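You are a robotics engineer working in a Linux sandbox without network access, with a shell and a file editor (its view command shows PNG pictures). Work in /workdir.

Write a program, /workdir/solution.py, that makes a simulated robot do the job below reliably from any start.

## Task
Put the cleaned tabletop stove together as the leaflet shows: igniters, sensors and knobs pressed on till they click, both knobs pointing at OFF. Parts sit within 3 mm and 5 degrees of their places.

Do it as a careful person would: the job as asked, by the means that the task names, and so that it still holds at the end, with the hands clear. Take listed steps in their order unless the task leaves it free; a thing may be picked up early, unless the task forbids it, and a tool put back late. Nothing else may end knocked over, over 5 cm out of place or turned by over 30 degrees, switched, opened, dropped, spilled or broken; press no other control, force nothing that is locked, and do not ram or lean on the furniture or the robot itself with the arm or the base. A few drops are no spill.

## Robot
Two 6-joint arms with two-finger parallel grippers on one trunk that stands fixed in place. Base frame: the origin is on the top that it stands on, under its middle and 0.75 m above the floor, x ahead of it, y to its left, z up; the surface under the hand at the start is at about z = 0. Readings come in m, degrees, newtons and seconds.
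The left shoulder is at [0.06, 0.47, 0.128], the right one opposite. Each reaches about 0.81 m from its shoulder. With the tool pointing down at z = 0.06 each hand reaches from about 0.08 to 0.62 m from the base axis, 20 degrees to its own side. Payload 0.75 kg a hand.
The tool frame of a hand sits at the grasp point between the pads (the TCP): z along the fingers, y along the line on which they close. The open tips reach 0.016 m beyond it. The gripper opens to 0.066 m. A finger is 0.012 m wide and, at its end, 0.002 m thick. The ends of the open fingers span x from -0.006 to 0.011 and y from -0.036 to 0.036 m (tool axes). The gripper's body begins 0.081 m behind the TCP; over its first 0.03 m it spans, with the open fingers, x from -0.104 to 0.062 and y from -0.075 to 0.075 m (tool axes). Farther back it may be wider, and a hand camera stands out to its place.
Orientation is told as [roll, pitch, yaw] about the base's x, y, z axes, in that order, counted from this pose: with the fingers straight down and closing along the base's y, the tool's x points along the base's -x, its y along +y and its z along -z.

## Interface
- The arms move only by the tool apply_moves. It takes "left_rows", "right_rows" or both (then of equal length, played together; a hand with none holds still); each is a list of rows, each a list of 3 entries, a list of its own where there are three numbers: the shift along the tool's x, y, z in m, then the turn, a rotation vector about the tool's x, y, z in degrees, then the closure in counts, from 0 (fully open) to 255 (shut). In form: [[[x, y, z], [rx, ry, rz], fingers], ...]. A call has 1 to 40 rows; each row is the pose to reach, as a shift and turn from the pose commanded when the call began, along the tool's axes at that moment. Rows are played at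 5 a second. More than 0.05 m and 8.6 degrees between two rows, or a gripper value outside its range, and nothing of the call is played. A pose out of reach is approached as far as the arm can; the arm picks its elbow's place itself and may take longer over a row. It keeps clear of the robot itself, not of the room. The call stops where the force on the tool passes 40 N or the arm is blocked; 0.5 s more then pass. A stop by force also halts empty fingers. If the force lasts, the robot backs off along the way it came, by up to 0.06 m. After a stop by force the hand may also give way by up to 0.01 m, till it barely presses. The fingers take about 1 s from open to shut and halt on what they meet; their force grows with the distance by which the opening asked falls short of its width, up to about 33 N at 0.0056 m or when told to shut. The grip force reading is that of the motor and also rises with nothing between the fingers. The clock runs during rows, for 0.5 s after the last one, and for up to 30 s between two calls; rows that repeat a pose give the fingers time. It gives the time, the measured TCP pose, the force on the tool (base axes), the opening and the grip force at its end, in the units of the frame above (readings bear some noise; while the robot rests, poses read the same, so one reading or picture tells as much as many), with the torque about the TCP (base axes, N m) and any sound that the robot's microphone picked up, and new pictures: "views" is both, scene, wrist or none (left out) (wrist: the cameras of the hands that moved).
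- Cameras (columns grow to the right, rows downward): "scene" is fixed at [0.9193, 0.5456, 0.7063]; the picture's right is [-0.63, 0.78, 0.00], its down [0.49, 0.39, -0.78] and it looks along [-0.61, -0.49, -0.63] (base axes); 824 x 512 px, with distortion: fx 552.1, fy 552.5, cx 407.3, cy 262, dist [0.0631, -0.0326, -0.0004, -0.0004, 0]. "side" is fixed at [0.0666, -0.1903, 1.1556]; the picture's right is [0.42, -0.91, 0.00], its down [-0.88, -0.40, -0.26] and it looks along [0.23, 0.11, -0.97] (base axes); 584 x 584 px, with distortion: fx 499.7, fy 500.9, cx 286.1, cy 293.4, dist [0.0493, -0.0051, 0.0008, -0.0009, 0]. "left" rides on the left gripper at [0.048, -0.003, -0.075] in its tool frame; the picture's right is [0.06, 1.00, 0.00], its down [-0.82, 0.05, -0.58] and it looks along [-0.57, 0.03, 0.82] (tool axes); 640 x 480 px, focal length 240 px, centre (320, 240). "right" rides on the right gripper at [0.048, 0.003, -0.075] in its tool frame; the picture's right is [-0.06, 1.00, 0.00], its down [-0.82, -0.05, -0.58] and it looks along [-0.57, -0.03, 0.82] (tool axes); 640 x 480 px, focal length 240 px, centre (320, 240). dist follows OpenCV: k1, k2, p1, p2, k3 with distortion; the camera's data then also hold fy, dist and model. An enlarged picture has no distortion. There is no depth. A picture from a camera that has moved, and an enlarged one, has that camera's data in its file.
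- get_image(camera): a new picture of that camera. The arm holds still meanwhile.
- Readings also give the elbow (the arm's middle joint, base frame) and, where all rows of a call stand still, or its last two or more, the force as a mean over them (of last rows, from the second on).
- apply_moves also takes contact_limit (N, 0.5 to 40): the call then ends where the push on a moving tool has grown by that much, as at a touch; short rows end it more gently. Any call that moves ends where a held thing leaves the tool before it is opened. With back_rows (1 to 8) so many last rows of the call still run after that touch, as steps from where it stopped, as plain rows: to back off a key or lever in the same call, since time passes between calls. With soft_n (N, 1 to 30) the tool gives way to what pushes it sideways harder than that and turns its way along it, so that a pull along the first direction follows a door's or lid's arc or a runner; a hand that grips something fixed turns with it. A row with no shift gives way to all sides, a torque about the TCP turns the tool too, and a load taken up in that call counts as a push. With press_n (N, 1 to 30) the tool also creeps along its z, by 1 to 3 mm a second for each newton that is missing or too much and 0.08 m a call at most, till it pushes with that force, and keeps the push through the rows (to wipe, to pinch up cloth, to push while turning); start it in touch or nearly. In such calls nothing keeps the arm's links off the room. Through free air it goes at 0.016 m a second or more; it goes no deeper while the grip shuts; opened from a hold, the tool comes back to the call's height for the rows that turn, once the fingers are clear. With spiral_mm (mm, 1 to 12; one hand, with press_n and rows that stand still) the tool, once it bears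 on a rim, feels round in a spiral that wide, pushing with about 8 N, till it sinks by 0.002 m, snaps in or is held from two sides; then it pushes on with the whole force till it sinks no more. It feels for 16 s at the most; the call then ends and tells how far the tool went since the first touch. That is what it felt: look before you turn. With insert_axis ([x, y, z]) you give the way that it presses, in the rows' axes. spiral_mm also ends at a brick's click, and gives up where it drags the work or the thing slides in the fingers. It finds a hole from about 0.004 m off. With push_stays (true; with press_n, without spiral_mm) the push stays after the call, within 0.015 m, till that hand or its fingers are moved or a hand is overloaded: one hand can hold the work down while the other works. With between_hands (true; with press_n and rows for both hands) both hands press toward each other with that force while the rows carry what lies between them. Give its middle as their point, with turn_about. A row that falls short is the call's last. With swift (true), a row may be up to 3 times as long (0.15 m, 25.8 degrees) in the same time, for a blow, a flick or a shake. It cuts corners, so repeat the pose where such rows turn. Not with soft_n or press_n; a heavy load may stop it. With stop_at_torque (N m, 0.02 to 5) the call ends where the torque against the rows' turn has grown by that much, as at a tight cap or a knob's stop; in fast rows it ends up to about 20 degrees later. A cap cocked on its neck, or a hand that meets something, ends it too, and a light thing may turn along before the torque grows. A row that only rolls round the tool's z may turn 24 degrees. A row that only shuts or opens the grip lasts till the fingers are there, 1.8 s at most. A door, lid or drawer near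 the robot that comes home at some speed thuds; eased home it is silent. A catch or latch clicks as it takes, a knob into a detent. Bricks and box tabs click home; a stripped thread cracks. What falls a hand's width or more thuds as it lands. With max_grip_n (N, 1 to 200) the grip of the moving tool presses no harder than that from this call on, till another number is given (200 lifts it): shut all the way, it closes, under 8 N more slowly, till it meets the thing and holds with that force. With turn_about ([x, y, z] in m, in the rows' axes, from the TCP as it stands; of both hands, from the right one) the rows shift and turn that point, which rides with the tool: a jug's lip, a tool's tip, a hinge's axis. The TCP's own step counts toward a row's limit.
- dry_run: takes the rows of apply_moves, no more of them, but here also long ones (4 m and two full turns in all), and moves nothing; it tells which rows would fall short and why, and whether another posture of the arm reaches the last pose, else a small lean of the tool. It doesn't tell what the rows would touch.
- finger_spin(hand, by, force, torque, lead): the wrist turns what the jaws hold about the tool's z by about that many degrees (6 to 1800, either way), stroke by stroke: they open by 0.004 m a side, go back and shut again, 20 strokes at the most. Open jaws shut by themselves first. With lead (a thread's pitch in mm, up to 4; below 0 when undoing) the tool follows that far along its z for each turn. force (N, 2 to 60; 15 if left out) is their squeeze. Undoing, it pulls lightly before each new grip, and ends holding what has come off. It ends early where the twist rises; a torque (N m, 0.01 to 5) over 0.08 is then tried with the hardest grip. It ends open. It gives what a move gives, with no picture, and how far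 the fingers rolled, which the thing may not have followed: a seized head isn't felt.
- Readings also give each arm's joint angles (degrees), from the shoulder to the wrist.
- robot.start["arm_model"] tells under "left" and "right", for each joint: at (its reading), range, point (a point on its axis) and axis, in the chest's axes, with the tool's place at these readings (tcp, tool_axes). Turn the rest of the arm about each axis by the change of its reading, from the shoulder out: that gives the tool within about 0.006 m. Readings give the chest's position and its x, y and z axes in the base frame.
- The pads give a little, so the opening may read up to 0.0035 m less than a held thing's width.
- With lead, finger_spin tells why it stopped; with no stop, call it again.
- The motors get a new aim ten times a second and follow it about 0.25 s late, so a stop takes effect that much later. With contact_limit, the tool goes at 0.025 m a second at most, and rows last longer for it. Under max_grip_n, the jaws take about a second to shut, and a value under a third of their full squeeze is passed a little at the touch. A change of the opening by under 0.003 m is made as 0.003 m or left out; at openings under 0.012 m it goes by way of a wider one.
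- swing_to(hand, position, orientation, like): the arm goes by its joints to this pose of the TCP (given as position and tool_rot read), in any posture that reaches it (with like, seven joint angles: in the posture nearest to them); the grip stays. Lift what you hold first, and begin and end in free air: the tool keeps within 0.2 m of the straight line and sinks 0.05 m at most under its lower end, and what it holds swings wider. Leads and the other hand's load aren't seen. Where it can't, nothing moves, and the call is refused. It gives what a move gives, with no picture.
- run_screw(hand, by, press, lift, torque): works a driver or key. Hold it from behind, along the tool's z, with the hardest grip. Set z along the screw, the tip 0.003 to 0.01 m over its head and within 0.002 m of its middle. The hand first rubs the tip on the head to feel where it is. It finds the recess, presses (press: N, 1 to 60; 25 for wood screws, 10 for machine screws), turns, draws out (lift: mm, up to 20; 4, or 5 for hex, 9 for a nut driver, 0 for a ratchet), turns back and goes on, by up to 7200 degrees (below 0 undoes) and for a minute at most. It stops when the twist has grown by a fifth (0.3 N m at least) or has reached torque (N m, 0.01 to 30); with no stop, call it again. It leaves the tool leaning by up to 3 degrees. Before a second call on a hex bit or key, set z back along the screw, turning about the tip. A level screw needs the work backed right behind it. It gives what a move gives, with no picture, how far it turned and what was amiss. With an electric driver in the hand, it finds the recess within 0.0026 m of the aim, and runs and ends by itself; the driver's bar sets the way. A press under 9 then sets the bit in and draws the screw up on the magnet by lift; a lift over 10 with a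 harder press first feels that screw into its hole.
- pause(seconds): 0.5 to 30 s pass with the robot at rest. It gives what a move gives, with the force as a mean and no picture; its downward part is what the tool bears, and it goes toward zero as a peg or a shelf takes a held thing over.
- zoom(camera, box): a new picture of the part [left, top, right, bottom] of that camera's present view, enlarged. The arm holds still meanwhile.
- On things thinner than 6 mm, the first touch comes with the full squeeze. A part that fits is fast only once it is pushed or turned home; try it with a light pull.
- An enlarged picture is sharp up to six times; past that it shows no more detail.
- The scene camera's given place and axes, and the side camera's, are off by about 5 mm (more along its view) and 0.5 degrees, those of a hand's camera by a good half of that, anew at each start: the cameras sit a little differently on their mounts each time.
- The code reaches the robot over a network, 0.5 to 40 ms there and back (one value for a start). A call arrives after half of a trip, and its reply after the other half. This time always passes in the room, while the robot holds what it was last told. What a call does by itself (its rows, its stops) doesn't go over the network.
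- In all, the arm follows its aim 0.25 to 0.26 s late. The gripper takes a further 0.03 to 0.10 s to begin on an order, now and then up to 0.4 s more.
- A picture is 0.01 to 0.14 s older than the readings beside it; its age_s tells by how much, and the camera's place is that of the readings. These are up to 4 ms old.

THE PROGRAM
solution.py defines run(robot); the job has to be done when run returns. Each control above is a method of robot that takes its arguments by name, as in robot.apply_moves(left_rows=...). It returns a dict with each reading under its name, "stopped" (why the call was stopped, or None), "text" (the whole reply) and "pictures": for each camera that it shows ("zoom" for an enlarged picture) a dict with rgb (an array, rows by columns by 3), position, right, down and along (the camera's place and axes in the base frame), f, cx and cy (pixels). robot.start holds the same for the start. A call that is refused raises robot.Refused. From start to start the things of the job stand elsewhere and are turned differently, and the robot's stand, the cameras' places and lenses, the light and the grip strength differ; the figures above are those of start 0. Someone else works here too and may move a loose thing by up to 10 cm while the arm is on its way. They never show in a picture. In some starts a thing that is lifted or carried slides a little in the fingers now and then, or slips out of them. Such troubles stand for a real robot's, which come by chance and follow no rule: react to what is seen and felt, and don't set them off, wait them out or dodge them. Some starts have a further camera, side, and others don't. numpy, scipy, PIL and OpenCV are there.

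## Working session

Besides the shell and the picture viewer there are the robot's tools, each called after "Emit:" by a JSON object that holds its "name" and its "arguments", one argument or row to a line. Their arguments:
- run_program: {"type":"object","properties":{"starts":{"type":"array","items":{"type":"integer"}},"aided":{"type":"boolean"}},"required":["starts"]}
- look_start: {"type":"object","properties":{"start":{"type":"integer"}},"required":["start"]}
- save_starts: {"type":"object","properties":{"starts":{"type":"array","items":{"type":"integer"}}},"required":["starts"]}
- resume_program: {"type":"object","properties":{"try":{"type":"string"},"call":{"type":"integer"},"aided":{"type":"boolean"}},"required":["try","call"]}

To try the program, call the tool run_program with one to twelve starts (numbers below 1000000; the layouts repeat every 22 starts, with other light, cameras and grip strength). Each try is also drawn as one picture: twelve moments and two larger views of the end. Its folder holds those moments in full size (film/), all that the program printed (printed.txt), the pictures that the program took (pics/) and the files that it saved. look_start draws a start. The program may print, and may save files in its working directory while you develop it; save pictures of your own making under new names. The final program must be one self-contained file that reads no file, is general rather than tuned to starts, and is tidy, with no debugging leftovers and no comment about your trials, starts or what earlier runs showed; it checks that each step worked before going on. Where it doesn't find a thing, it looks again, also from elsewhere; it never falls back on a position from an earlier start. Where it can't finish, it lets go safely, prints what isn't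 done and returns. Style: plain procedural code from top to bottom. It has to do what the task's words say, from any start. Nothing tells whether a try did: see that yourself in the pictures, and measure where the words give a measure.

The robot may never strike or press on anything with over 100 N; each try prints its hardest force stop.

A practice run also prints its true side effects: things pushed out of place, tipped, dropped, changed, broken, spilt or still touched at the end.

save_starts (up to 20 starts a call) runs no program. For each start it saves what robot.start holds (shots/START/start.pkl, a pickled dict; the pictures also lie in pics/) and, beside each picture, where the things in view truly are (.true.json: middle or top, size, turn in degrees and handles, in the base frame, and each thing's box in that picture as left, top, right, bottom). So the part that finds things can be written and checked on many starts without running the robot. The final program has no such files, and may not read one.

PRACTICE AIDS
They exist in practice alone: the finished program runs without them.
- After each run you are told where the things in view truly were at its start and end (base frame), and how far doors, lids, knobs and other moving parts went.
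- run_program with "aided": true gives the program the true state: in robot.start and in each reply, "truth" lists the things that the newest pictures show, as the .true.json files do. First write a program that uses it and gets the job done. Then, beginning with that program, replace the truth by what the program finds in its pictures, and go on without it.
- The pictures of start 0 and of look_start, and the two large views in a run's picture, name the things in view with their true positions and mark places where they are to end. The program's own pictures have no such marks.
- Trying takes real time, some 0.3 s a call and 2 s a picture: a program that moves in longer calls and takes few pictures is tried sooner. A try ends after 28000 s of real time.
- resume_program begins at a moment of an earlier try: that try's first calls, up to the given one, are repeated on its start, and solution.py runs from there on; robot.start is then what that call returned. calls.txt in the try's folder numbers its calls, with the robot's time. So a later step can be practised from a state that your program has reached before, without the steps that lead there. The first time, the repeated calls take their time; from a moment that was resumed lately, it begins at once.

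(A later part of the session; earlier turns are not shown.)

```bash
cd /workdir && cat src/c_vision.py src/d_stove.py
```

```text
# ---------------------------------------------------------------- pictures and outlines

WHOLE, NEARER = (0, 0, 640, 480), (120, 0, 520, 300)
FOCAL = 240.3
BRIGHTER, DARKER, WARMER, LESS_RED = (0.33, 0.33, 0.33), (-0.33, -0.33, -0.33), (0.8, 0.5, -0.7), (-1, 0.3, 0.9)


def rings(*profile, at=(0, 0), count=72):
    """Points on level circles, each given as (radius, height) in mm."""
    angles = np.arange(count) * 2 * np.pi / count
    return MM * np.vstack([np.c_[at[0] + r * np.cos(angles), at[1] + r * np.sin(angles), np.full(count, z)]
                           for r, z in profile])


def block(xs, ys, zs):
    """The corners of a box, given in mm."""
    return MM * np.array(list(itertools.product(xs, ys, zs)), float)


def finger(sign, gap):
    """The corners of one finger in the hand's frame."""
    corners = np.vstack([block((-5.2, 5.2), (0, 1.4), (0,)), block((-30, 24), (5.5, 29), (-68,))])
    return (corners + [0, gap / 2, 0]) * [1, sign, 1]


def camera_pose(picture):
    pose = pose_of(picture["position"])
    pose[:3, :3] = Rotation.from_matrix(np.array([picture["right"], picture["down"], picture["along"]]).T).as_matrix()
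    return pose


def camera_at(arm, q):
    return tcp_pose(arm, q + arm["offsets"]) @ arm["mount"]


def look(arm, box=WHOLE):
    """A picture of the hand's camera, with where that camera truly is and what the fingers hide in it."""
    robot, name = arm["robot"], arm["name"]
    reply = robot.get_image(camera=name) if box == WHOLE else robot.zoom(camera=name, box=list(box))
    picture = next(iter(reply["pictures"].values()))
    view = dict(arm=arm, image=picture["rgb"].astype(np.float32), f=picture["f"], gap=arm["gap"],
                centre=np.array([picture["cx"], picture["cy"]]),
                joints=tcp_joints(arm, camera_pose(picture) @ inverse(arm["told_mount"])))
    place_view(view)
    return view


def place_view(view):
    view["hand"] = hand_at(view["arm"], view["joints"])
    view["camera"] = camera_at(view["arm"], view["joints"])
    view["hidden"] = covered(view, [moved(view["hand"], finger(sign, view["gap"])) for sign in (-1, 1)], 3)


def project(view, points, camera=None):
    camera = view["camera"] if camera is None else camera
    local = (points - camera[:3, 3]) @ camera[:3, :3]
    return view["centre"] + view["f"] * local[..., :2] / np.maximum(local[..., 2:], 1e-3)


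def covered(view, solids, margin):
    """The pixels that convex solids cover, widened by a margin in pixels of the whole picture."""
    mask = np.zeros(view["image"].shape[:2], np.uint8)
    for solid in solids:
        hull = cv2.convexHull(np.clip(project(view, solid), -9999, 9999).astype(np.int32))
        cv2.fillConvexPoly(mask, hull, 1)
        cv2.polylines(mask, [hull], True, 1, 1 + int(2 * margin * view["f"] / FOCAL))
    return mask > 0


def in_sight(view, pixels):
    rows, columns = view["hidden"].shape
    inside = (pixels > 3).all(-1) & (pixels < [columns - 3, rows - 3]).all(-1)
    spots = np.where(inside[..., None], pixels, 0).astype(int)
    return inside & ~view["hidden"][spots[..., 1], spots[..., 0]]


def outline(view, solid, pose, spacing=4):
    """Points along the outline of a convex solid, in its own frame, with their pixels and outward normals."""
    rays = moved(pose, solid) - view["camera"][:3, 3]
    flat = rays[:, :2] / np.maximum(-rays[:, 2:], 5 * MM)
    corners = solid[cv2.convexHull(flat.astype(np.float32), returnPoints=False)[:, 0]]
    corners = np.vstack([corners, corners[:1]])
    along = np.r_[0, np.cumsum(np.linalg.norm(np.diff(corners, axis=0), axis=1))]
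    count = np.clip(along[-1] * view["f"] / np.linalg.norm(rays.mean(0)) / spacing, 24, 200)
    steps = (np.arange(int(count)) + 0.5) * along[-1] / int(count)
    points, ahead = (np.stack([np.interp(s, along, c) for c in corners.T], 1) for s in (steps, steps + 1e-5))
    pixels = project(view, moved(pose, points))
    return points, pixels, unit(project(view, moved(pose, ahead)) - pixels)[:, ::-1] * [-1, 1]


def sample(image, pixels):
    pixels = (pixels - 0.5).astype(np.float32)
    return cv2.remap(image, pixels[..., 0], pixels[..., 1], cv2.INTER_LINEAR, borderMode=cv2.BORDER_REPLICATE)


def find_edges(view, pixels, normals, reach, change):
    """How far along each normal the nearest strong edge lies, and whether there is one.

    change weighs the colours by how they grow outward across the edge; with None, any change counts.
    """
    steps = np.arange(-reach - 3, reach + 3.01, 0.5)
    lines = pixels[:, None] + steps[:, None] * normals[:, None]
    across = (normals[:, ::-1] * [1, -1])[:, None]
    colours = sum(sample(view["image"], lines + k * across) for k in (-1, 0, 1)) / 3
    slope = 2 * gaussian_filter1d(colours, 2, axis=1, order=1)[:, 6:-6]
    strength = np.linalg.norm(slope, axis=2) / np.sqrt(3) if change is None else slope @ np.array(change)
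    steps = steps[6:-6]
    best = np.argmax(strength * np.exp(-0.5 * (steps / reach) ** 2), axis=1)
    inner = np.clip(best, 1, len(steps) - 2)
    a, b, c = (strength[np.arange(len(best)), inner + k] for k in (-1, 0, 1))
    shift = steps[inner] + 0.25 * np.clip((a - c) / np.minimum(a - 2 * b + c, -1e-6), -2, 2)
    return shift, (best == inner) & (b > 2.5)


def match_edges(view, shape, pose, reach):
    """For a shape, a list of (solid, change): its outline points, the edges found for them, the normals,
    and how many points should have been found."""
    found, shown, total = [(np.zeros((0, 3)), np.zeros((0, 2)), np.zeros((0, 2)))], 0, 0
    for solid, change in shape:
        points, pixels, normals = outline(view, solid, pose)
        seen = in_sight(view, pixels)
        shown, total = shown + seen.sum(), total + len(seen)
        if seen.any():
            shift, ok = find_edges(view, pixels[seen], normals[seen], np.clip(np.ptp(pixels, axis=0).max() / 3, 2, reach), change)
            found.append((points[seen][ok], (pixels[seen] + shift[:, None] * normals[seen])[ok], normals[seen][ok]))
    return tuple(np.concatenate(column) for column in zip(*found)) + (max(shown, min(0.6 * total, 80)),)


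def misfit(view, match, pose, camera=None):
    return ((project(view, moved(pose, match[0]), camera) - match[1]) * match[2]).sum(1)


def fit_shape(view, shape, guess, spread, slack, start=None):
    """Fits a shape's outlines to edges up to slack away; spread tells how far it may shift and turn on its own axes.

    Returns the pose and the share of the outline that then lies on an edge.
    """
    scale = view["f"] / np.linalg.norm(moved(guess, shape[0][0].mean(0)) - view["camera"][:3, 3])
    near = max(1, 0.35 * MM * scale)
    x = np.zeros(6) if start is None else start
    for reach in np.geomspace(max(slack * scale, 3 * near), 2 * near, 5):
        match = match_edges(view, shape, guess @ pose_of(x[:3], x[3:]), reach)
        x = best_fit(lambda y: misfit(view, match, guess @ pose_of(y[:3], y[3:])) / (reach / 4), spread, x, 2)
    pose = guess @ pose_of(x[:3], x[3:])
    return pose, (np.abs(misfit(view, match, pose)) < near).sum() / match[3]


def top_view(view, corner, size, height, grain):
    """The picture laid on a level plane, with x down the rows and y along them, and where it shows that plane."""
    x, y = (corner[k] + grain * np.arange(int(size[k] / grain)) for k in (0, 1))
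    pixels = project(view, np.stack(np.broadcast_arrays(x[:, None], y[None, :], height), -1))
    return sample(view["image"], pixels), in_sight(view, pixels)


def edge_field(image, seen, floor=2.0):
    """The edges of a picture as complex numbers of twice their angle, near one in size where they are clear."""
    smooth = cv2.GaussianBlur(image, (0, 0), 1.0)
    slope = (cv2.Sobel(smooth, -1, 0, 1) + 1j * cv2.Sobel(smooth, -1, 1, 0)) / 8
    return (slope ** 2).mean(2) / ((np.abs(slope) ** 2).mean(2) + floor ** 2) * seen


def circle_score(field, radius):
    """For each pixel, how much of a circle of this radius round it runs along edges."""
    steps = np.arange(-int(radius) - 3, int(radius) + 4)
    offset = steps[:, None] + 1j * steps[None, :]
    weight = np.exp(-0.5 * (np.abs(offset) - radius) ** 2)
    kernel = weight / weight.sum() * np.exp(2j * np.angle(offset))
    return sum(cv2.filter2D(part(field).astype(np.float32), -1, part(kernel).astype(np.float32),
                            borderType=cv2.BORDER_CONSTANT) for part in (np.real, np.imag))


# ---------------------------------------------------------------- the stove

# The stove's frame lies on its top, midway between the burners, with x from the knobs to the burners.
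STOVE_TOP = 57.7 * MM
BURNER_Y = 92.0
VALVE_X = -118.0
PIN = (-25.8, 28.1)
PLATE_TOP = 4.8


def stove_shape():
    corners = block((-143.2, 83.8), (-181, 181), (-46, -4))
    ball = unit(np.array(list(itertools.product((-1, -0.4, 0, 0.4, 1), repeat=3))))
    shape = [((corners[:, None] + 4 * MM * ball).reshape(-1, 3), DARKER)]
    for y in (BURNER_Y, -BURNER_Y):
        shape += [(rings((45.85, 0), (45.85, 3.8), (44.85, PLATE_TOP), at=(0, y)), WARMER),
                  (rings((6.8, PLATE_TOP), at=(PIN[0], y - PIN[1])), LESS_RED),
                  (rings((6.8, PLATE_TOP), at=(PIN[0], y + PIN[1])), DARKER),
                  (rings((11.6, 21.5), at=(0, y)), BRIGHTER),
                  (rings((8, 0), (8, 6.8), (7, 7.8), at=(VALVE_X, y)), WARMER)]
    return shape


def stove_solids():
    """The stove and the leaflet's stand behind it, whose leaning board is told as steps."""
    solids = [block((-147, 88), (-185, 185), (-58, 0)), block((108, 335), (-215, 215), (-58, -28))]
    solids += [block((x, x + 16), (-215, 215), (2.14 * (x - 135), 2.14 * (x - 120))) for x in range(112, 260, 16)]
    for y in (BURNER_Y, -BURNER_Y):
        solids += [rings((15, 0), (15, 22), at=(0, y), count=12), rings((8, 0), (8, 20), at=(VALVE_X, y), count=12)]
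        solids += [rings((3, 0), (3, 15), at=(PIN[0], y + side * PIN[1]), count=8) for side in (-1, 1)]
    return solids


STOVE_SHAPE, STOVE_SOLIDS = stove_shape(), stove_solids()


def stove_guesses(view):
    """Likely poses of the bare stove in a picture: two dark plates on a bright top, the burners' distance apart."""
    corner, grain = np.array([0.15, -0.5]), 3 * MM
    image, seen = top_view(view, corner, (0.55, 0.9), STOVE_TOP + PLATE_TOP * MM, grain)
    warmth = (image @ np.array(WARMER, np.float32)) * seen
    steps = np.arange(-24, 25)
    distance = np.hypot(steps[:, None], steps[None, :]) * grain
    inner, outer = (cv2.filter2D(warmth, -1, zone / zone.sum()) for zone in
                    (distance < 0.04, (distance > 0.05) & (distance < 0.066)))
    score = cv2.GaussianBlur((outer - inner) * (1 + circle_score(edge_field(image, seen), 0.046 / grain)), (0, 0), 1)
    peaks = np.argwhere((score == cv2.dilate(score, np.ones((15, 15)))) & (score > 0) & seen)
    peaks = sorted(peaks, key=lambda peak: -score[tuple(peak)])[:8]
    guesses = []
    for a, b in itertools.permutations(peaks, 2):
        across = (a - b) * grain
        if abs(np.hypot(*across) - 2 * BURNER_Y * MM) < 0.03 and across[1] > abs(across[0]):
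            guesses.append(pose_of((*(corner + (a + b) / 2 * grain), STOVE_TOP), (0, 0, np.arctan2(-across[0], across[1]))))
    return guesses[:4]


def locate_stove(view, guesses):
    """The pose of the stove as this picture shows it, however the camera is tilted, and how well it fits."""
    leans = [(0, 0), (3, 0), (-3, 0), (0, 3), (0, -3)]
    fits = [fit_shape(view, STOVE_SHAPE, guess, [0.02] * 3 + [0.08] * 3, 0.018, np.array([0, 0, 0, a, b, 0]) * DEG)
            for guess in guesses for a, b in leans]
    return max(fits, key=lambda fit: fit[1], default=(None, 0))


def viewing_pose(arm, target, distance, roll=0.0, lean=0.0, sideways=0.0):
    """A pose that shows the target above the fingertips, leaning outward by as much as the reach calls for."""
    towards = np.asarray(target) - arm["shoulder"]
    bearing = np.arctan2(towards[1], towards[0])
    for extra in sorted(np.arange(-40, 61, 4) * DEG, key=abs):
        hand = hand_pose(target, bearing, -lean - extra, sideways) @ spin(-roll)
        hand = hand @ pose_of((0.15 * distance - 0.044, 0, 0.0915 - distance))
        if reachable(arm, hand):
            return hand
    raise Trouble("no place to look from")
```

```bash
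cd /workdir && cat src/e_calibrate.py src/f_parts.py
```

```text
# ---------------------------------------------------------------- calibration

ARM_SPREAD = np.r_[np.array([2, 1, 1, 4, 3, 3]) * DEG, [4 * MM] * 3, [0.4 * DEG] * 3]
FIRST_LOOKS = ((0.37, -0.08), (0.33, -0.16), (0.43, 0.0), (0.3, 0.0), (0.45, -0.18))
# What to look at on the stove (x, y), from how far, and the hand's roll, lean and sideways lean in degrees.
CALIBRATION_LOOKS = (((-0.05, 0.0), 0.27, 120, 5, 0), ((-0.05, 0.06), 0.2, 60, 5, 20), ((-0.02, 0.03), 0.25, 0, 30, 0),
                     ((-0.05, 0.09), 0.18, 0, 0, -20), ((-0.04, 0.07), 0.22, -70, 5, -15), ((-0.03, 0.03), 0.26, -130, 5, 10))


def parking_pose(arm):
    return hand_pose((0.26, 0.5 * arm["side"], 0.22))


def look_from(arm, hand, box=WHOLE):
    follow(arm, arc(arm, hand_at(arm), hand), rest=2)
    return look(arm, box)


def adjust_arms(arms, views, values):
    """Fits the joints' offsets, the cameras' mounts and the stove's place to all the views of the stove."""
    def use(x):
        for arm, errors in zip(arms, x[4:].reshape(-1, 12)):
            arm.update(offsets=errors[:6], mount=arm["told_mount"] @ pose_of(errors[6:9], errors[9:]))
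        return pose_of(x[:3] + STOVE_TOP * UP, (0, 0, x[3]))

    def residuals(x):
        stove = use(x)
        return np.concatenate([misfit(view, view["match"], stove, camera_at(view["arm"], view["joints"]))
                               for view in views])

    values = best_fit(residuals, np.r_[1, 1, 0.3 * MM, 1, ARM_SPREAD, ARM_SPREAD], values)
    return values, use(values)


def calibrate(arms):
    """Shows each arm the stove from several sides, corrects its model from that, and returns the stove's pose."""
    views, values, stove = [], np.zeros(28), None
    for arm in arms:
        side = arm["side"]
        for x, y in FIRST_LOOKS:
            view = look_from(arm, viewing_pose(arm, (x, y, STOVE_TOP), 0.35, 40 * DEG * side, 20 * DEG))
            seen, share = locate_stove(view, stove_guesses(view) + [stove] * bool(views))
            if share > 0.65:
                break
        else:
            raise Trouble("the stove was not found")
        for next_look in CALIBRATION_LOOKS + (None,):
            if share > 0.6:
                view["match"] = match_edges(view, STOVE_SHAPE, seen, 2)
                values[:2] = values[:2] if views else seen[:2, 3]
                views.append(view)
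                values, stove = adjust_arms(arms, views, values)
            if next_look:
                (x, y), distance, roll, lean, sideways = next_look
                view = look_from(arm, viewing_pose(arm, moved(stove, (x, y * side, 0)), distance,
                                                   roll * DEG * side, lean * DEG, sideways * DEG * side))
                seen, share = locate_stove(view, [stove])
        if sum(view["arm"] is arm for view in views) < 4:
            raise Trouble("the %s hand's camera could not be calibrated" % arm["name"])
        follow(arm, arc(arm, hand_at(arm), parking_pose(arm)))
    return stove
# ---------------------------------------------------------------- the parts

LESS_YELLOW, LESS_BLUE, LESS_WHITE = (-0.5, -0.3, 0.8), (1, 0, -1), (0, -0.5, -0.5)
PAN_BARS = [moved(spin(k * np.pi / 2), block((36.2, 72.5), (-2.7, 2.7), (67,))) for k in range(4)]


def kind(colour, face, rim, shape, height, **more):
    """A kind of part, in its own frame (origin under its middle) and in mm.

    face is a circle (radius, height) that shows its colour, and rim the circle that it is first found by.
    """
    return dict(dict(colour=colour, face=face, rim=rim, shape=shape, hole=0, mark=None, clicks=False,
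                     solids=[rings((rim[0], 0), (rim[0], height), count=24)]), **more)


def circles(*edges):
    return [(rings((radius, height)), change) for radius, height, change in edges]


def plug(colour):
    shape = circles((6.1, 24, None)) + [(rings((6.1, 0), (6.1, 24), (1.2, 34), count=36), None)]
    return kind(colour, (4.3, 25.5), (6.1, 24), shape, 34, clicks=True, entry=10, grips=[(0, 0, 12, 0, 11.2, 23)])


def burner_base(r):
    shape = circles((r - 0.3, 28, None), (r - 4, 28, None), (7, 21.7, BRIGHTER))
    return kind("grey", (r - 2, 28), (r - 0.3, 28), shape, 28, entry=17, grips=[(0, 0, 22.5, 0, 2 * r - 1.3, 66)])


def flame_ring(r):
    shape = circles((r - 0.3, 16, LESS_YELLOW)) + circles((r - 11.1, 15.5, WARMER))
    return kind("yellow", (r - 5, 16), (r - 0.3, 16), shape, 16, entry=5.5, grips=[(0, 0, 9, 0, 2 * r - 1.3, 66)])


def burner_cap(r):
    shape = [(rings((r + 0.6, 5), (r + 0.6, 11.1), (0.7 * r, 13)), LESS_BLUE)]
    return kind("blue", (r / 2, 13), (r + 0.6, 9), shape, 14, entry=5, grips=[(0, 0, 6, 0, 2 * r - 0.9, 66)])


# A grip is (x, y, z of the fingers' ends, yaw in degrees, gap when held, gap to come with).
# entry is the height over its seat at which a part first meets what guides it. mark gives a part's turn:
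# the radius and height of the circle on which bright features lie, and how many there are.
KINDS = {
    "plate": kind("grey", (92, 18), (100, 20), circles((100, 20, DARKER)), 26),
    "pan support": kind("grey", (70, 10.2), (72.8, 10.2), circles((72.8, 10.2, None), (66.8, 10.2, None))
                        + [(bar, None) for bar in PAN_BARS], 67, hole=66.8, mark=(50, 67, 4), entry=15,
                        solids=[rings((73, 0), (73, 10), count=24)] + [np.vstack([bar, bar * [1, 1, 0]]) for bar in PAN_BARS],
                        grips=[(-48, 0, 54, 180, 5.4, 24)]),
    "drip ring": kind("grey", (52, 3), (65.1, 15), circles((65.1, 15, None), (46.7, 3, None)), 15, hole=46.7, entry=4.8,
                      grips=[(0, y, 6.5, 0, 2.2, 15) for y in (-63.7, 63.7)]),
    "large burner cap": burner_cap(28), "small burner cap": burner_cap(22),
    "large flame ring": flame_ring(28), "small flame ring": flame_ring(22),
    "large burner base": burner_base(28), "small burner base": burner_base(22),
    "knob": kind("red", (13, 12), (18, 11), [(rings((18, 0), (18, 11.7)), LESS_RED),
                                             (block((1.9, 15.6), (-1.7, 1.7), (25,)), LESS_WHITE)], 25,
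                 mark=(9, 25, 1), clicks=True, entry=12, grips=[(0, 0, 15.5, yaw, 8.6, 22) for yaw in (0, 180)]),
    "bezel": kind("grey", (15, 8), (21, 8), circles((21, 8, None), (8.5, 8, None)), 8, entry=8,
                  grips=[(0, 0, 3.5, 0, 40.7, 55)]),
    "flame sensor": plug("copper"), "igniter": plug("grey"),
}


def colour_at(view, points):
    pixels = project(view, points)
    pixels = pixels[in_sight(view, pixels)]
    return np.median(sample(view["image"], pixels[None])[0], axis=0) + 1 if len(pixels) else np.ones(3, np.float32)


def colour_name(colour, table):
    """Names a colour by how it differs from the dark grey of the table beside it."""
    hue, saturation, value = cv2.cvtColor((colour / table)[None, None], cv2.COLOR_RGB2HSV)[0, 0]
    if saturation < 0.3:
        return "grey" if value > 1.12 else "dark"
    return "blue" if 180 < hue < 260 else "yellow" if 33 < hue < 70 else "copper" if 12 < hue <= 33 else "red"


def turned_to_mark(view, mark, pose):
    radius, height, count = mark
    brightness = sample(view["image"], project(view, moved(pose, rings((radius, height), count=180)))[None])[0, :, 1]
    folded = gaussian_filter1d(brightness.reshape(count, -1).mean(0), 1.5, mode="wrap")
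    return pose @ spin(np.argmax(folded) * 2 * DEG)


def fit_standing(view, name, guess, slack):
    """Fits a part that stands on the table within slack of the guess; the share is zero if its colour is wrong."""
    part = KINDS[name]
    spread = [slack, slack, 0.5 * MM, 0.2 * DEG, 0.2 * DEG, 4 * DEG if part["mark"] else 1e-6]
    pose, share = fit_shape(view, part["shape"], guess, spread, slack)
    face, table = (colour_at(view, moved(pose, rings(circle))) for circle in (part["face"], np.add(part["rim"], (5, 0))))
    return pose, share * (colour_name(face, table) == part["colour"])


def detect(view, name):
    """The best fit of a part of this kind among the circles that a picture shows on the table."""
    part, grain = KINDS[name], 1.5 * MM
    corner = view["camera"][:2, 3] - 0.36
    image, seen = top_view(view, corner, (0.72, 0.72), part["rim"][1] * MM, grain)
    score = circle_score(edge_field(image, seen), part["rim"][0] * MM / grain)
    peaks = np.argwhere((score == cv2.dilate(score, np.ones((7, 7)))) & (score > 0.2))
    fits = []
    for peak in sorted(peaks, key=lambda peak: -score[tuple(peak)])[:8]:
        guess = pose_of((*(corner + peak * grain), 0))
        fits.append(fit_standing(view, name, turned_to_mark(view, part["mark"], guess) if part["mark"] else guess, 3 * MM))
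    return max(fits, key=lambda fit: fit[1], default=(None, 0))
```

```bash
cd /workdir && cat src/g_room.py src/h_work.py
```

```text
# ---------------------------------------------------------------- what stands where, and the ways between

ROBOT_SOLIDS = [rings((55, 0), (55, 500), count=16)] + [rings((98, 0), (98, 160), at=(60, y), count=24) for y in (470, -470)]
SURVEY_SPOTS = ((0.19, 0.03, 0.32), (0.3, 0.2, 0.41), (0.3, 0.33, 0.41), (0.33, 0.47, 0.41))  # x, y to the side, distance
MAP_CORNER, MAP_GRAIN, MAP_SIZE = np.array([-0.2, -0.9]), 2 * MM, (600, 900)


def new_world(arms, stove):
    things = [dict(name=name, pose=None, seen=False, fitted=False)
              for name in KINDS for _ in range(1 if name == "plate" or "small" in name or "large" in name else 2)]
    return dict(arms=arms, stove=stove, things=things, shape=list(STOVE_SHAPE))


def solids_of(thing):
    return [moved(thing["pose"], solid) for solid in KINDS[thing["name"]]["solids"]]


def obstacles(world, but=None, seen_only=False):
    others = [thing for thing in world["things"]
              if thing is not but and thing["pose"] is not None and (thing["seen"] or not seen_only)]
    return [moved(world["stove"], solid) for solid in STOVE_SOLIDS] + [s for thing in others for s in solids_of(thing)]


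def well_shown(view, name, pose):
    """Whether a picture would show a part at this pose fully, from above and large enough to be judged."""
    rim = moved(pose, rings(KINDS[name]["rim"]))
    pixels = project(view, rim)
    ray = unit(rim.mean(0) - view["camera"][:3, 3])
    return in_sight(view, pixels).mean() > 0.8 and ray[2] < -0.75 and np.ptp(pixels, axis=0).min() > 10


def take_stock(world, view, wanted=None):
    """Checks the loose things where a picture should show them, and looks in it for those that are missing."""
    for thing in world["things"]:
        name, pose, share = thing["name"], thing["pose"], 0
        if thing["fitted"] or any(arm["load"] is thing for arm in world["arms"]):
            continue
        rest = dict(view, hidden=view["hidden"] | covered(view, obstacles(world, thing, True) + ROBOT_SOLIDS, 0))
        if pose is not None and (thing is wanted or well_shown(rest, name, pose)):
            pose, share = fit_standing(view, name, pose, 4 * MM)
            if share<=0.6: dbg('lost',name,view['id'],share,thing['pose'][:3,3])  #dbg
            thing["seen"] = share > 0.6
        if not thing["seen"]:
            pose, share = detect(rest, name)
            thing["seen"] = share > 0.72 and well_shown(rest, name, pose)
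            if thing['seen']: dbg('found',name,view['id'],round(share,2),pose[:3,3])  #dbg
        if thing["seen"] and share:
            thing["pose"] = pose


def survey(world, spots, until=None):
    """Looks at the table from above these (arm, x, y, distance) in turn, until the given thing has been seen."""
    for arm, x, y, distance in spots:
        if until and until["seen"]:
            return
        bearing = np.arctan2(y - arm["shoulder"][1], x - arm["shoulder"][0])
        travel(world, arm, viewing_pose(arm, (x, y, 0), distance, wrapped(-arm["side"] * np.pi / 2 - bearing)))
        take_stock(world, look(arm, NEARER))


def survey_spots(world):
    return [(arm, x, y * arm["side"] - 0.04, distance) for arm in world["arms"] for x, y, distance in SURVEY_SPOTS]


def height_map(solids):
    heights = np.zeros(MAP_SIZE, np.float32)
    for solid in sorted(solids, key=lambda solid: solid[:, 2].max()):
        corners = np.round((solid[:, 1::-1] - MAP_CORNER[::-1]) / MAP_GRAIN).astype(np.int32)
        cv2.fillConvexPoly(heights, cv2.convexHull(corners), float(solid[:, 2].max()))
    return heights


def widened(heights, margin):
    size = 1 + 2 * int(round(margin / MAP_GRAIN))
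    return cv2.dilate(heights, cv2.getStructuringElement(cv2.MORPH_ELLIPSE, (size, size)))


def depth_in(heights, points):
    """How far the worst of these points lies under the tops of things; below zero, how far above them."""
    cells = np.clip(np.round((points[:, :2] - MAP_CORNER) / MAP_GRAIN).astype(int), 0, np.array(MAP_SIZE) - 1)
    return (heights[cells[:, 0], cells[:, 1]] - points[:, 2]).max()


def hand_cloud(gap):
    """Points on the fingers, the gripper's body and its cameras, in the hand's frame."""
    points = []
    for h in np.r_[0:20:4, 20:92:8]:
        back, front, thick = (np.interp(h, (0, 16, 36, 52, 68), size) for size in
                              ((-5.2, -11, -20, -26, -32), (5.2, 9, 14, 20, 25), (2, 8, 17, 25, 29)))
        ys = 500 * gap + np.array([0, thick / 2, thick])
        points.append(block(np.linspace(back, front, 5), np.r_[ys, -ys], (-h,)))
    for xs, half, zs in (((-41, 24), 77, (-91, -126)), ((24, 54), 22, (-88, -108)), ((-114, -41), 35, (-104, -150))):
        points.append(block(np.linspace(*xs, 5), np.linspace(-half, half, half // 6), zs))
    return np.vstack(points)


def travel(world, arm, goal):
    """Takes the hand to a pose: straight up, across at a height that clears everything, and straight down."""
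    for other in world["arms"]:
        if other is not arm and np.linalg.norm(hand_at(other)[:3, 3] - parking_pose(other)[:3, 3]) > 0.03:
            carry(world, other, parking_pose(other))
            swing(other, parking_pose(other))
    carry(world, arm, goal)


def carry(world, arm, goal):
    start = hand_at(arm)
    cloud = hand_cloud(arm["gap"])
    if arm["load"]:
        cloud = np.vstack([cloud] + [moved(arm["in_hand"], solid) for solid in KINDS[arm["load"]["name"]]["solids"]])
    heights = widened(height_map(obstacles(world, arm["load"])), 20 * MM)
    way = [(hand[2, 3], depth_in(heights, moved(hand, cloud)) + 25 * MM) for hand in [start] + arc(arm, start, goal, 0.015)]
    level = max([z + depth for z, depth in way if depth > 0], default=0)
    corners = [start] + [raised(hand, max(level - hand[2, 3], 0)) for hand in (start, goal)] + [goal]
    follow(arm, [hand for a, b in zip(corners, corners[1:]) for hand in arc(arm, a, b) + [b]], rest=1)


# ---------------------------------------------------------------- choosing a grip

PITCHES = np.array([0, -8, 8, -16, 16, -23, 23, -30, -36]) * DEG
ROOM = ((2 * MM, 1000), (4 * MM, 6), (8 * MM, 2), (14 * MM, 0.6))  # a margin, and the cost of not having it


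def strain(arm, maps, hand, cloud, lift):
    """How awkward it is to bring the hand straight down to this pose; very large if it cannot be done."""
    if not reachable(arm, hand) or not reachable(arm, raised(hand, lift)):
        return 1000
    q = joints_for(arm, hand) / DEG
    points = moved(hand, cloud)
    cost = sum(weight * np.clip(depth_in(heights, points) / (4 * MM), 0, 1) for heights, (_, weight) in zip(maps, ROOM))
    return cost + (max(62 - q[2], 0) / 12) ** 2 + (q[3] / 40) ** 2 + (q[5] / 135) ** 8


def plan_move(world, thing, target):
    """The best way to take a thing to a target pose: (cost, arm, grip, turn at taking, turn at placing)."""
    part = KINDS[thing["name"]]
    heights = height_map(obstacles(world, thing) + ROBOT_SOLIDS)
    maps = [widened(heights, margin) for margin, _ in ROOM]
    count = part["mark"][2] if part["mark"] else 24
    turns = [spin(2 * np.pi * k / count) for k in range(count)]
    plans = []
    for arm, (x, y, z, yaw, held, opening), pitch in itertools.product(world["arms"], part["grips"], PITCHES):
        grip = hand_pose(np.array([x, y, z]) * MM, yaw * DEG, pitch)
        cloud = hand_cloud((opening + 2) * MM)
        ends = [[strain(arm, maps, pose @ turn @ grip, cloud, lift) for turn in turns]
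                for pose, lift in ((thing["pose"], 0.14), (target, 0.07))]
        cost = min(ends[0]) + min(ends[1]) + (pitch / (20 * DEG if pitch < 0 else 14 * DEG)) ** 2
        plans.append(dict(cost=cost, arm=arm, grip=grip, held=held * MM, opening=opening * MM,
                          take=turns[np.argmin(ends[0])], put=turns[np.argmin(ends[1])]))
    return min(plans, key=lambda plan: plan["cost"])
# ---------------------------------------------------------------- taking and fitting a part

def find(world, thing):
    if not thing["seen"]:
        last = thing["pose"][:2, 3] if thing["pose"] is not None else np.zeros(2)
        survey(world, sorted(survey_spots(world), key=lambda spot: np.hypot(*(spot[1:3] - last))), thing)
    if not thing["seen"]:
        raise Trouble("it was not found")


def take(world, thing, plan):
    """Grips a thing, after two looks on the way down to see that it is still there."""
    arm, part, planned = plan["arm"], KINDS[thing["name"]], thing["pose"]
    top = max(solid[:, 2].max() for solid in part["solids"])
    set_fingers(arm, plan["opening"])
    for height in (max(0.09, top + 0.04), top + 0.012):
        hand = thing["pose"] @ plan["take"] @ plan["grip"]
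        hand = raised(hand, height - hand[2, 3])
        if height > 0.08:
            travel(world, arm, hand)
        else:
            follow(arm, arc(arm, hand_at(arm), hand, 0.015))
        take_stock(world, look(arm, WHOLE if part["hole"] else NEARER), thing)
        if not thing["seen"] or np.linalg.norm(thing["pose"][:3, 3] - planned[:3, 3]) > 8 * MM:
            raise Trouble("it is not where it was")
    hand = thing["pose"] @ plan["take"] @ plan["grip"]
    settle(arm, raised(hand, top + 0.005 - hand[2, 3]), 1 * MM)
    nudge(arm, raised(hand, 1 * MM))
    settle(arm, hand, 0.5 * MM)
    set_fingers(arm, 0)
    dbg('gap',arm['gap'],plan['held'])  #dbg
    if abs(arm["gap"] - plan["held"]) > 2 * MM:
        raise Trouble("the grip missed it")
    arm["load"], arm["in_hand"] = thing, inverse(hand_at(arm)) @ thing["pose"] @ plan["take"]
    arm["in_hand"][1, 3] = inverse(plan["grip"])[1, 3]


def measure_load(arm, view):
    """Corrects where the held part lies in the hand."""
    shape = [(moved(arm["in_hand"], solid), change) for solid, change in KINDS[arm["load"]["name"]]["shape"]]
    spread = np.r_[np.array([1.5, 0.5, 1.5]) * MM, np.array([1, 3, 1.5]) * DEG]
    pose, share = fit_shape(view, shape, view["hand"], spread, 3 * MM)
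    slip = inverse(view["hand"]) @ pose
    dbg('in hand',view['id'],round(share,2),slip[:3,3]/MM,turn_of(slip)/DEG)  #dbg
    if share > 0.4:
        arm["in_hand"] = slip @ arm["in_hand"]


def height_over(arm, seat):
    return (hand_at(arm) @ arm["in_hand"])[2, 3] - seat[2, 3]


def press(arm, force):
    """Pushes the held part down in steps up to this force, and tells whether it clicked."""
    start, clicked = arm["aim"], False
    for push in np.arange(4, force + 1, 6):
        play(arm, [start + lead_for(arm, arm["in_hand"][:3, 3], push)] * 3)
        clicked = "click" in arm["reply"]["text"]
        dbg('press',push,(hand_at(arm) @ arm["in_hand"])[:3,3]/MM,arm['reply'].get(arm['name']+'_mean force'),{k:v for k,v in arm['reply'].items() if 'sound' in k},clicked)  #dbg
        if clicked:
            break
    relax(arm)
    return clicked


def insert(arm, seat):
    """Lowers the held part into its seat, trying round about if it meets the rim."""
    part, point = KINDS[arm["load"]["name"]], arm["in_hand"][:3, 3]
    entry = part["entry"] * MM
    for offset in [np.zeros(3)] + [1.6 * MM * heading(k * np.pi / 3) for k in (0, 3, 1, 4, 2, 5)]:
        home = pose_of(offset) @ seat @ inverse(arm["in_hand"])
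        settle(arm, raised(home, entry + 4 * MM), 0.4 * MM, point)
        nudge(arm, raised(home, entry - 6 * MM))
        dbg('entered',((hand_at(arm) @ arm["in_hand"])[:3,3]-seat[:3,3])/MM)  #dbg
        if height_over(arm, seat) < entry - 2.5 * MM:
            break
    else:
        raise Trouble("it would not go in")
    if height_over(arm, seat) > 1 * MM:
        nudge(arm, home)
    dbg('down',((hand_at(arm) @ arm["in_hand"])[:3,3]-seat[:3,3])/MM)  #dbg
    clicked = press(arm, 34 if part["clicks"] else 4)
    dbg('home',((hand_at(arm) @ arm["in_hand"])[:3,3]-seat[:3,3])/MM,clicked)  #dbg


def place(world, thing, plan, seat):
    arm, part = plan["arm"], KINDS[thing["name"]]
    target = world["stove"] @ seat @ plan["put"]
    travel(world, arm, raised(target @ inverse(arm["in_hand"]), 0.06 if part["hole"] else part["entry"] * MM + 0.03))
    view = look(arm, WHOLE if part["hole"] else NEARER)
    measure_load(arm, view)
    stove, share = fit_shape(view, world["shape"], world["stove"], [0.5 * MM] * 3 + [0.1 * DEG] * 3, 3 * MM)  #dbg
    dbg('stove',round(share,2),((stove@seat)-(world['stove']@seat))[:3,3]/MM)  #dbg
    home = target @ inverse(arm["in_hand"])
    if part["hole"]:
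        settle(arm, raised(home, 0.047), 0.7 * MM, arm["in_hand"][:3, 3])
    follow(arm, arc(arm, hand_at(arm), raised(home, part["entry"] * MM + 9 * MM), 0.01))
    insert(arm, target)
    set_fingers(arm, plan["opening"])
    thing["pose"], arm["load"] = target, None
    follow(arm, arc(arm, hand_at(arm), raised(hand_at(arm), 0.06), 0.012), rest=2)
    view = look(arm, WHOLE if part["hole"] else NEARER)
    pose, share = fit_shape(view, part["shape"], target, [1.5 * MM] * 3 + [2 * DEG] * 3, 3 * MM)
    dbg('check',view['id'],round(share,2),(pose-target)[:3,3]/MM,turn_of(inverse(target)@pose)/DEG)  #dbg
    thing["fitted"] = True


def seats(x, z, y=0):
    return [pose_of(np.array([x, side * BURNER_Y + y, z]) * MM) for side in (1, -1)]


def leaflet():
    """The leaflet's steps: the parts' names with their seats on the stove, the left burner's before the right's."""
    steps = [("flame sensor", seats(PIN[0], PLATE_TOP, -PIN[1])), ("igniter", seats(PIN[0], PLATE_TOP, PIN[1])),
             ("drip ring", seats(0, 0))]
    for name, z in (("burner base", 4.8), ("flame ring", 27), ("burner cap", 38)):
        steps += [(size + name, [seat]) for size, seat in zip(("large ", "small "), seats(0, z))]
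    return steps + [("pan support", seats(0, 0)), ("bezel", seats(VALVE_X, 0)), ("knob", seats(VALVE_X, 8))]


def run(robot):
    arms = [new_arm(robot, name) for name in ("left", "right")]
    for arm in arms:
        swing(arm, parking_pose(arm))
    world = new_world(arms, calibrate(arms))
    LOG['world']=world; dbg('stove',world['stove'][:3,3],yaw_of(world['stove'])/DEG)  #dbg
    survey(world, survey_spots(world))
    for name, places in leaflet():
        for seat in places:
            for attempt in range(3):
                things = [thing for thing in world["things"] if thing["name"] == name and not thing["fitted"]]
                TAG[0]=name  #dbg
                try:
                    for thing in things:
                        find(world, thing)
                    thing = max(things, key=lambda thing: thing["pose"][1, 3])
                    plan = plan_move(world, thing, world["stove"] @ seat)
                    dbg('==',name,plan['arm']['name'],round(plan['cost'],1),'pitch',round(np.arcsin(-plan['grip'][0,2])/DEG),'call',NCALL[0])  #dbg
                    if plan["cost"] > 100:
                        raise Trouble("there is no room to grip it")
                    take(world, thing, plan)
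                    place(world, thing, plan, seat)
                    break
                except Trouble as trouble:
                    print(name, trouble)
                    if any(arm["load"] for arm in arms):
                        return
    for arm in arms:
        carry(world, arm, parking_pose(arm))
```

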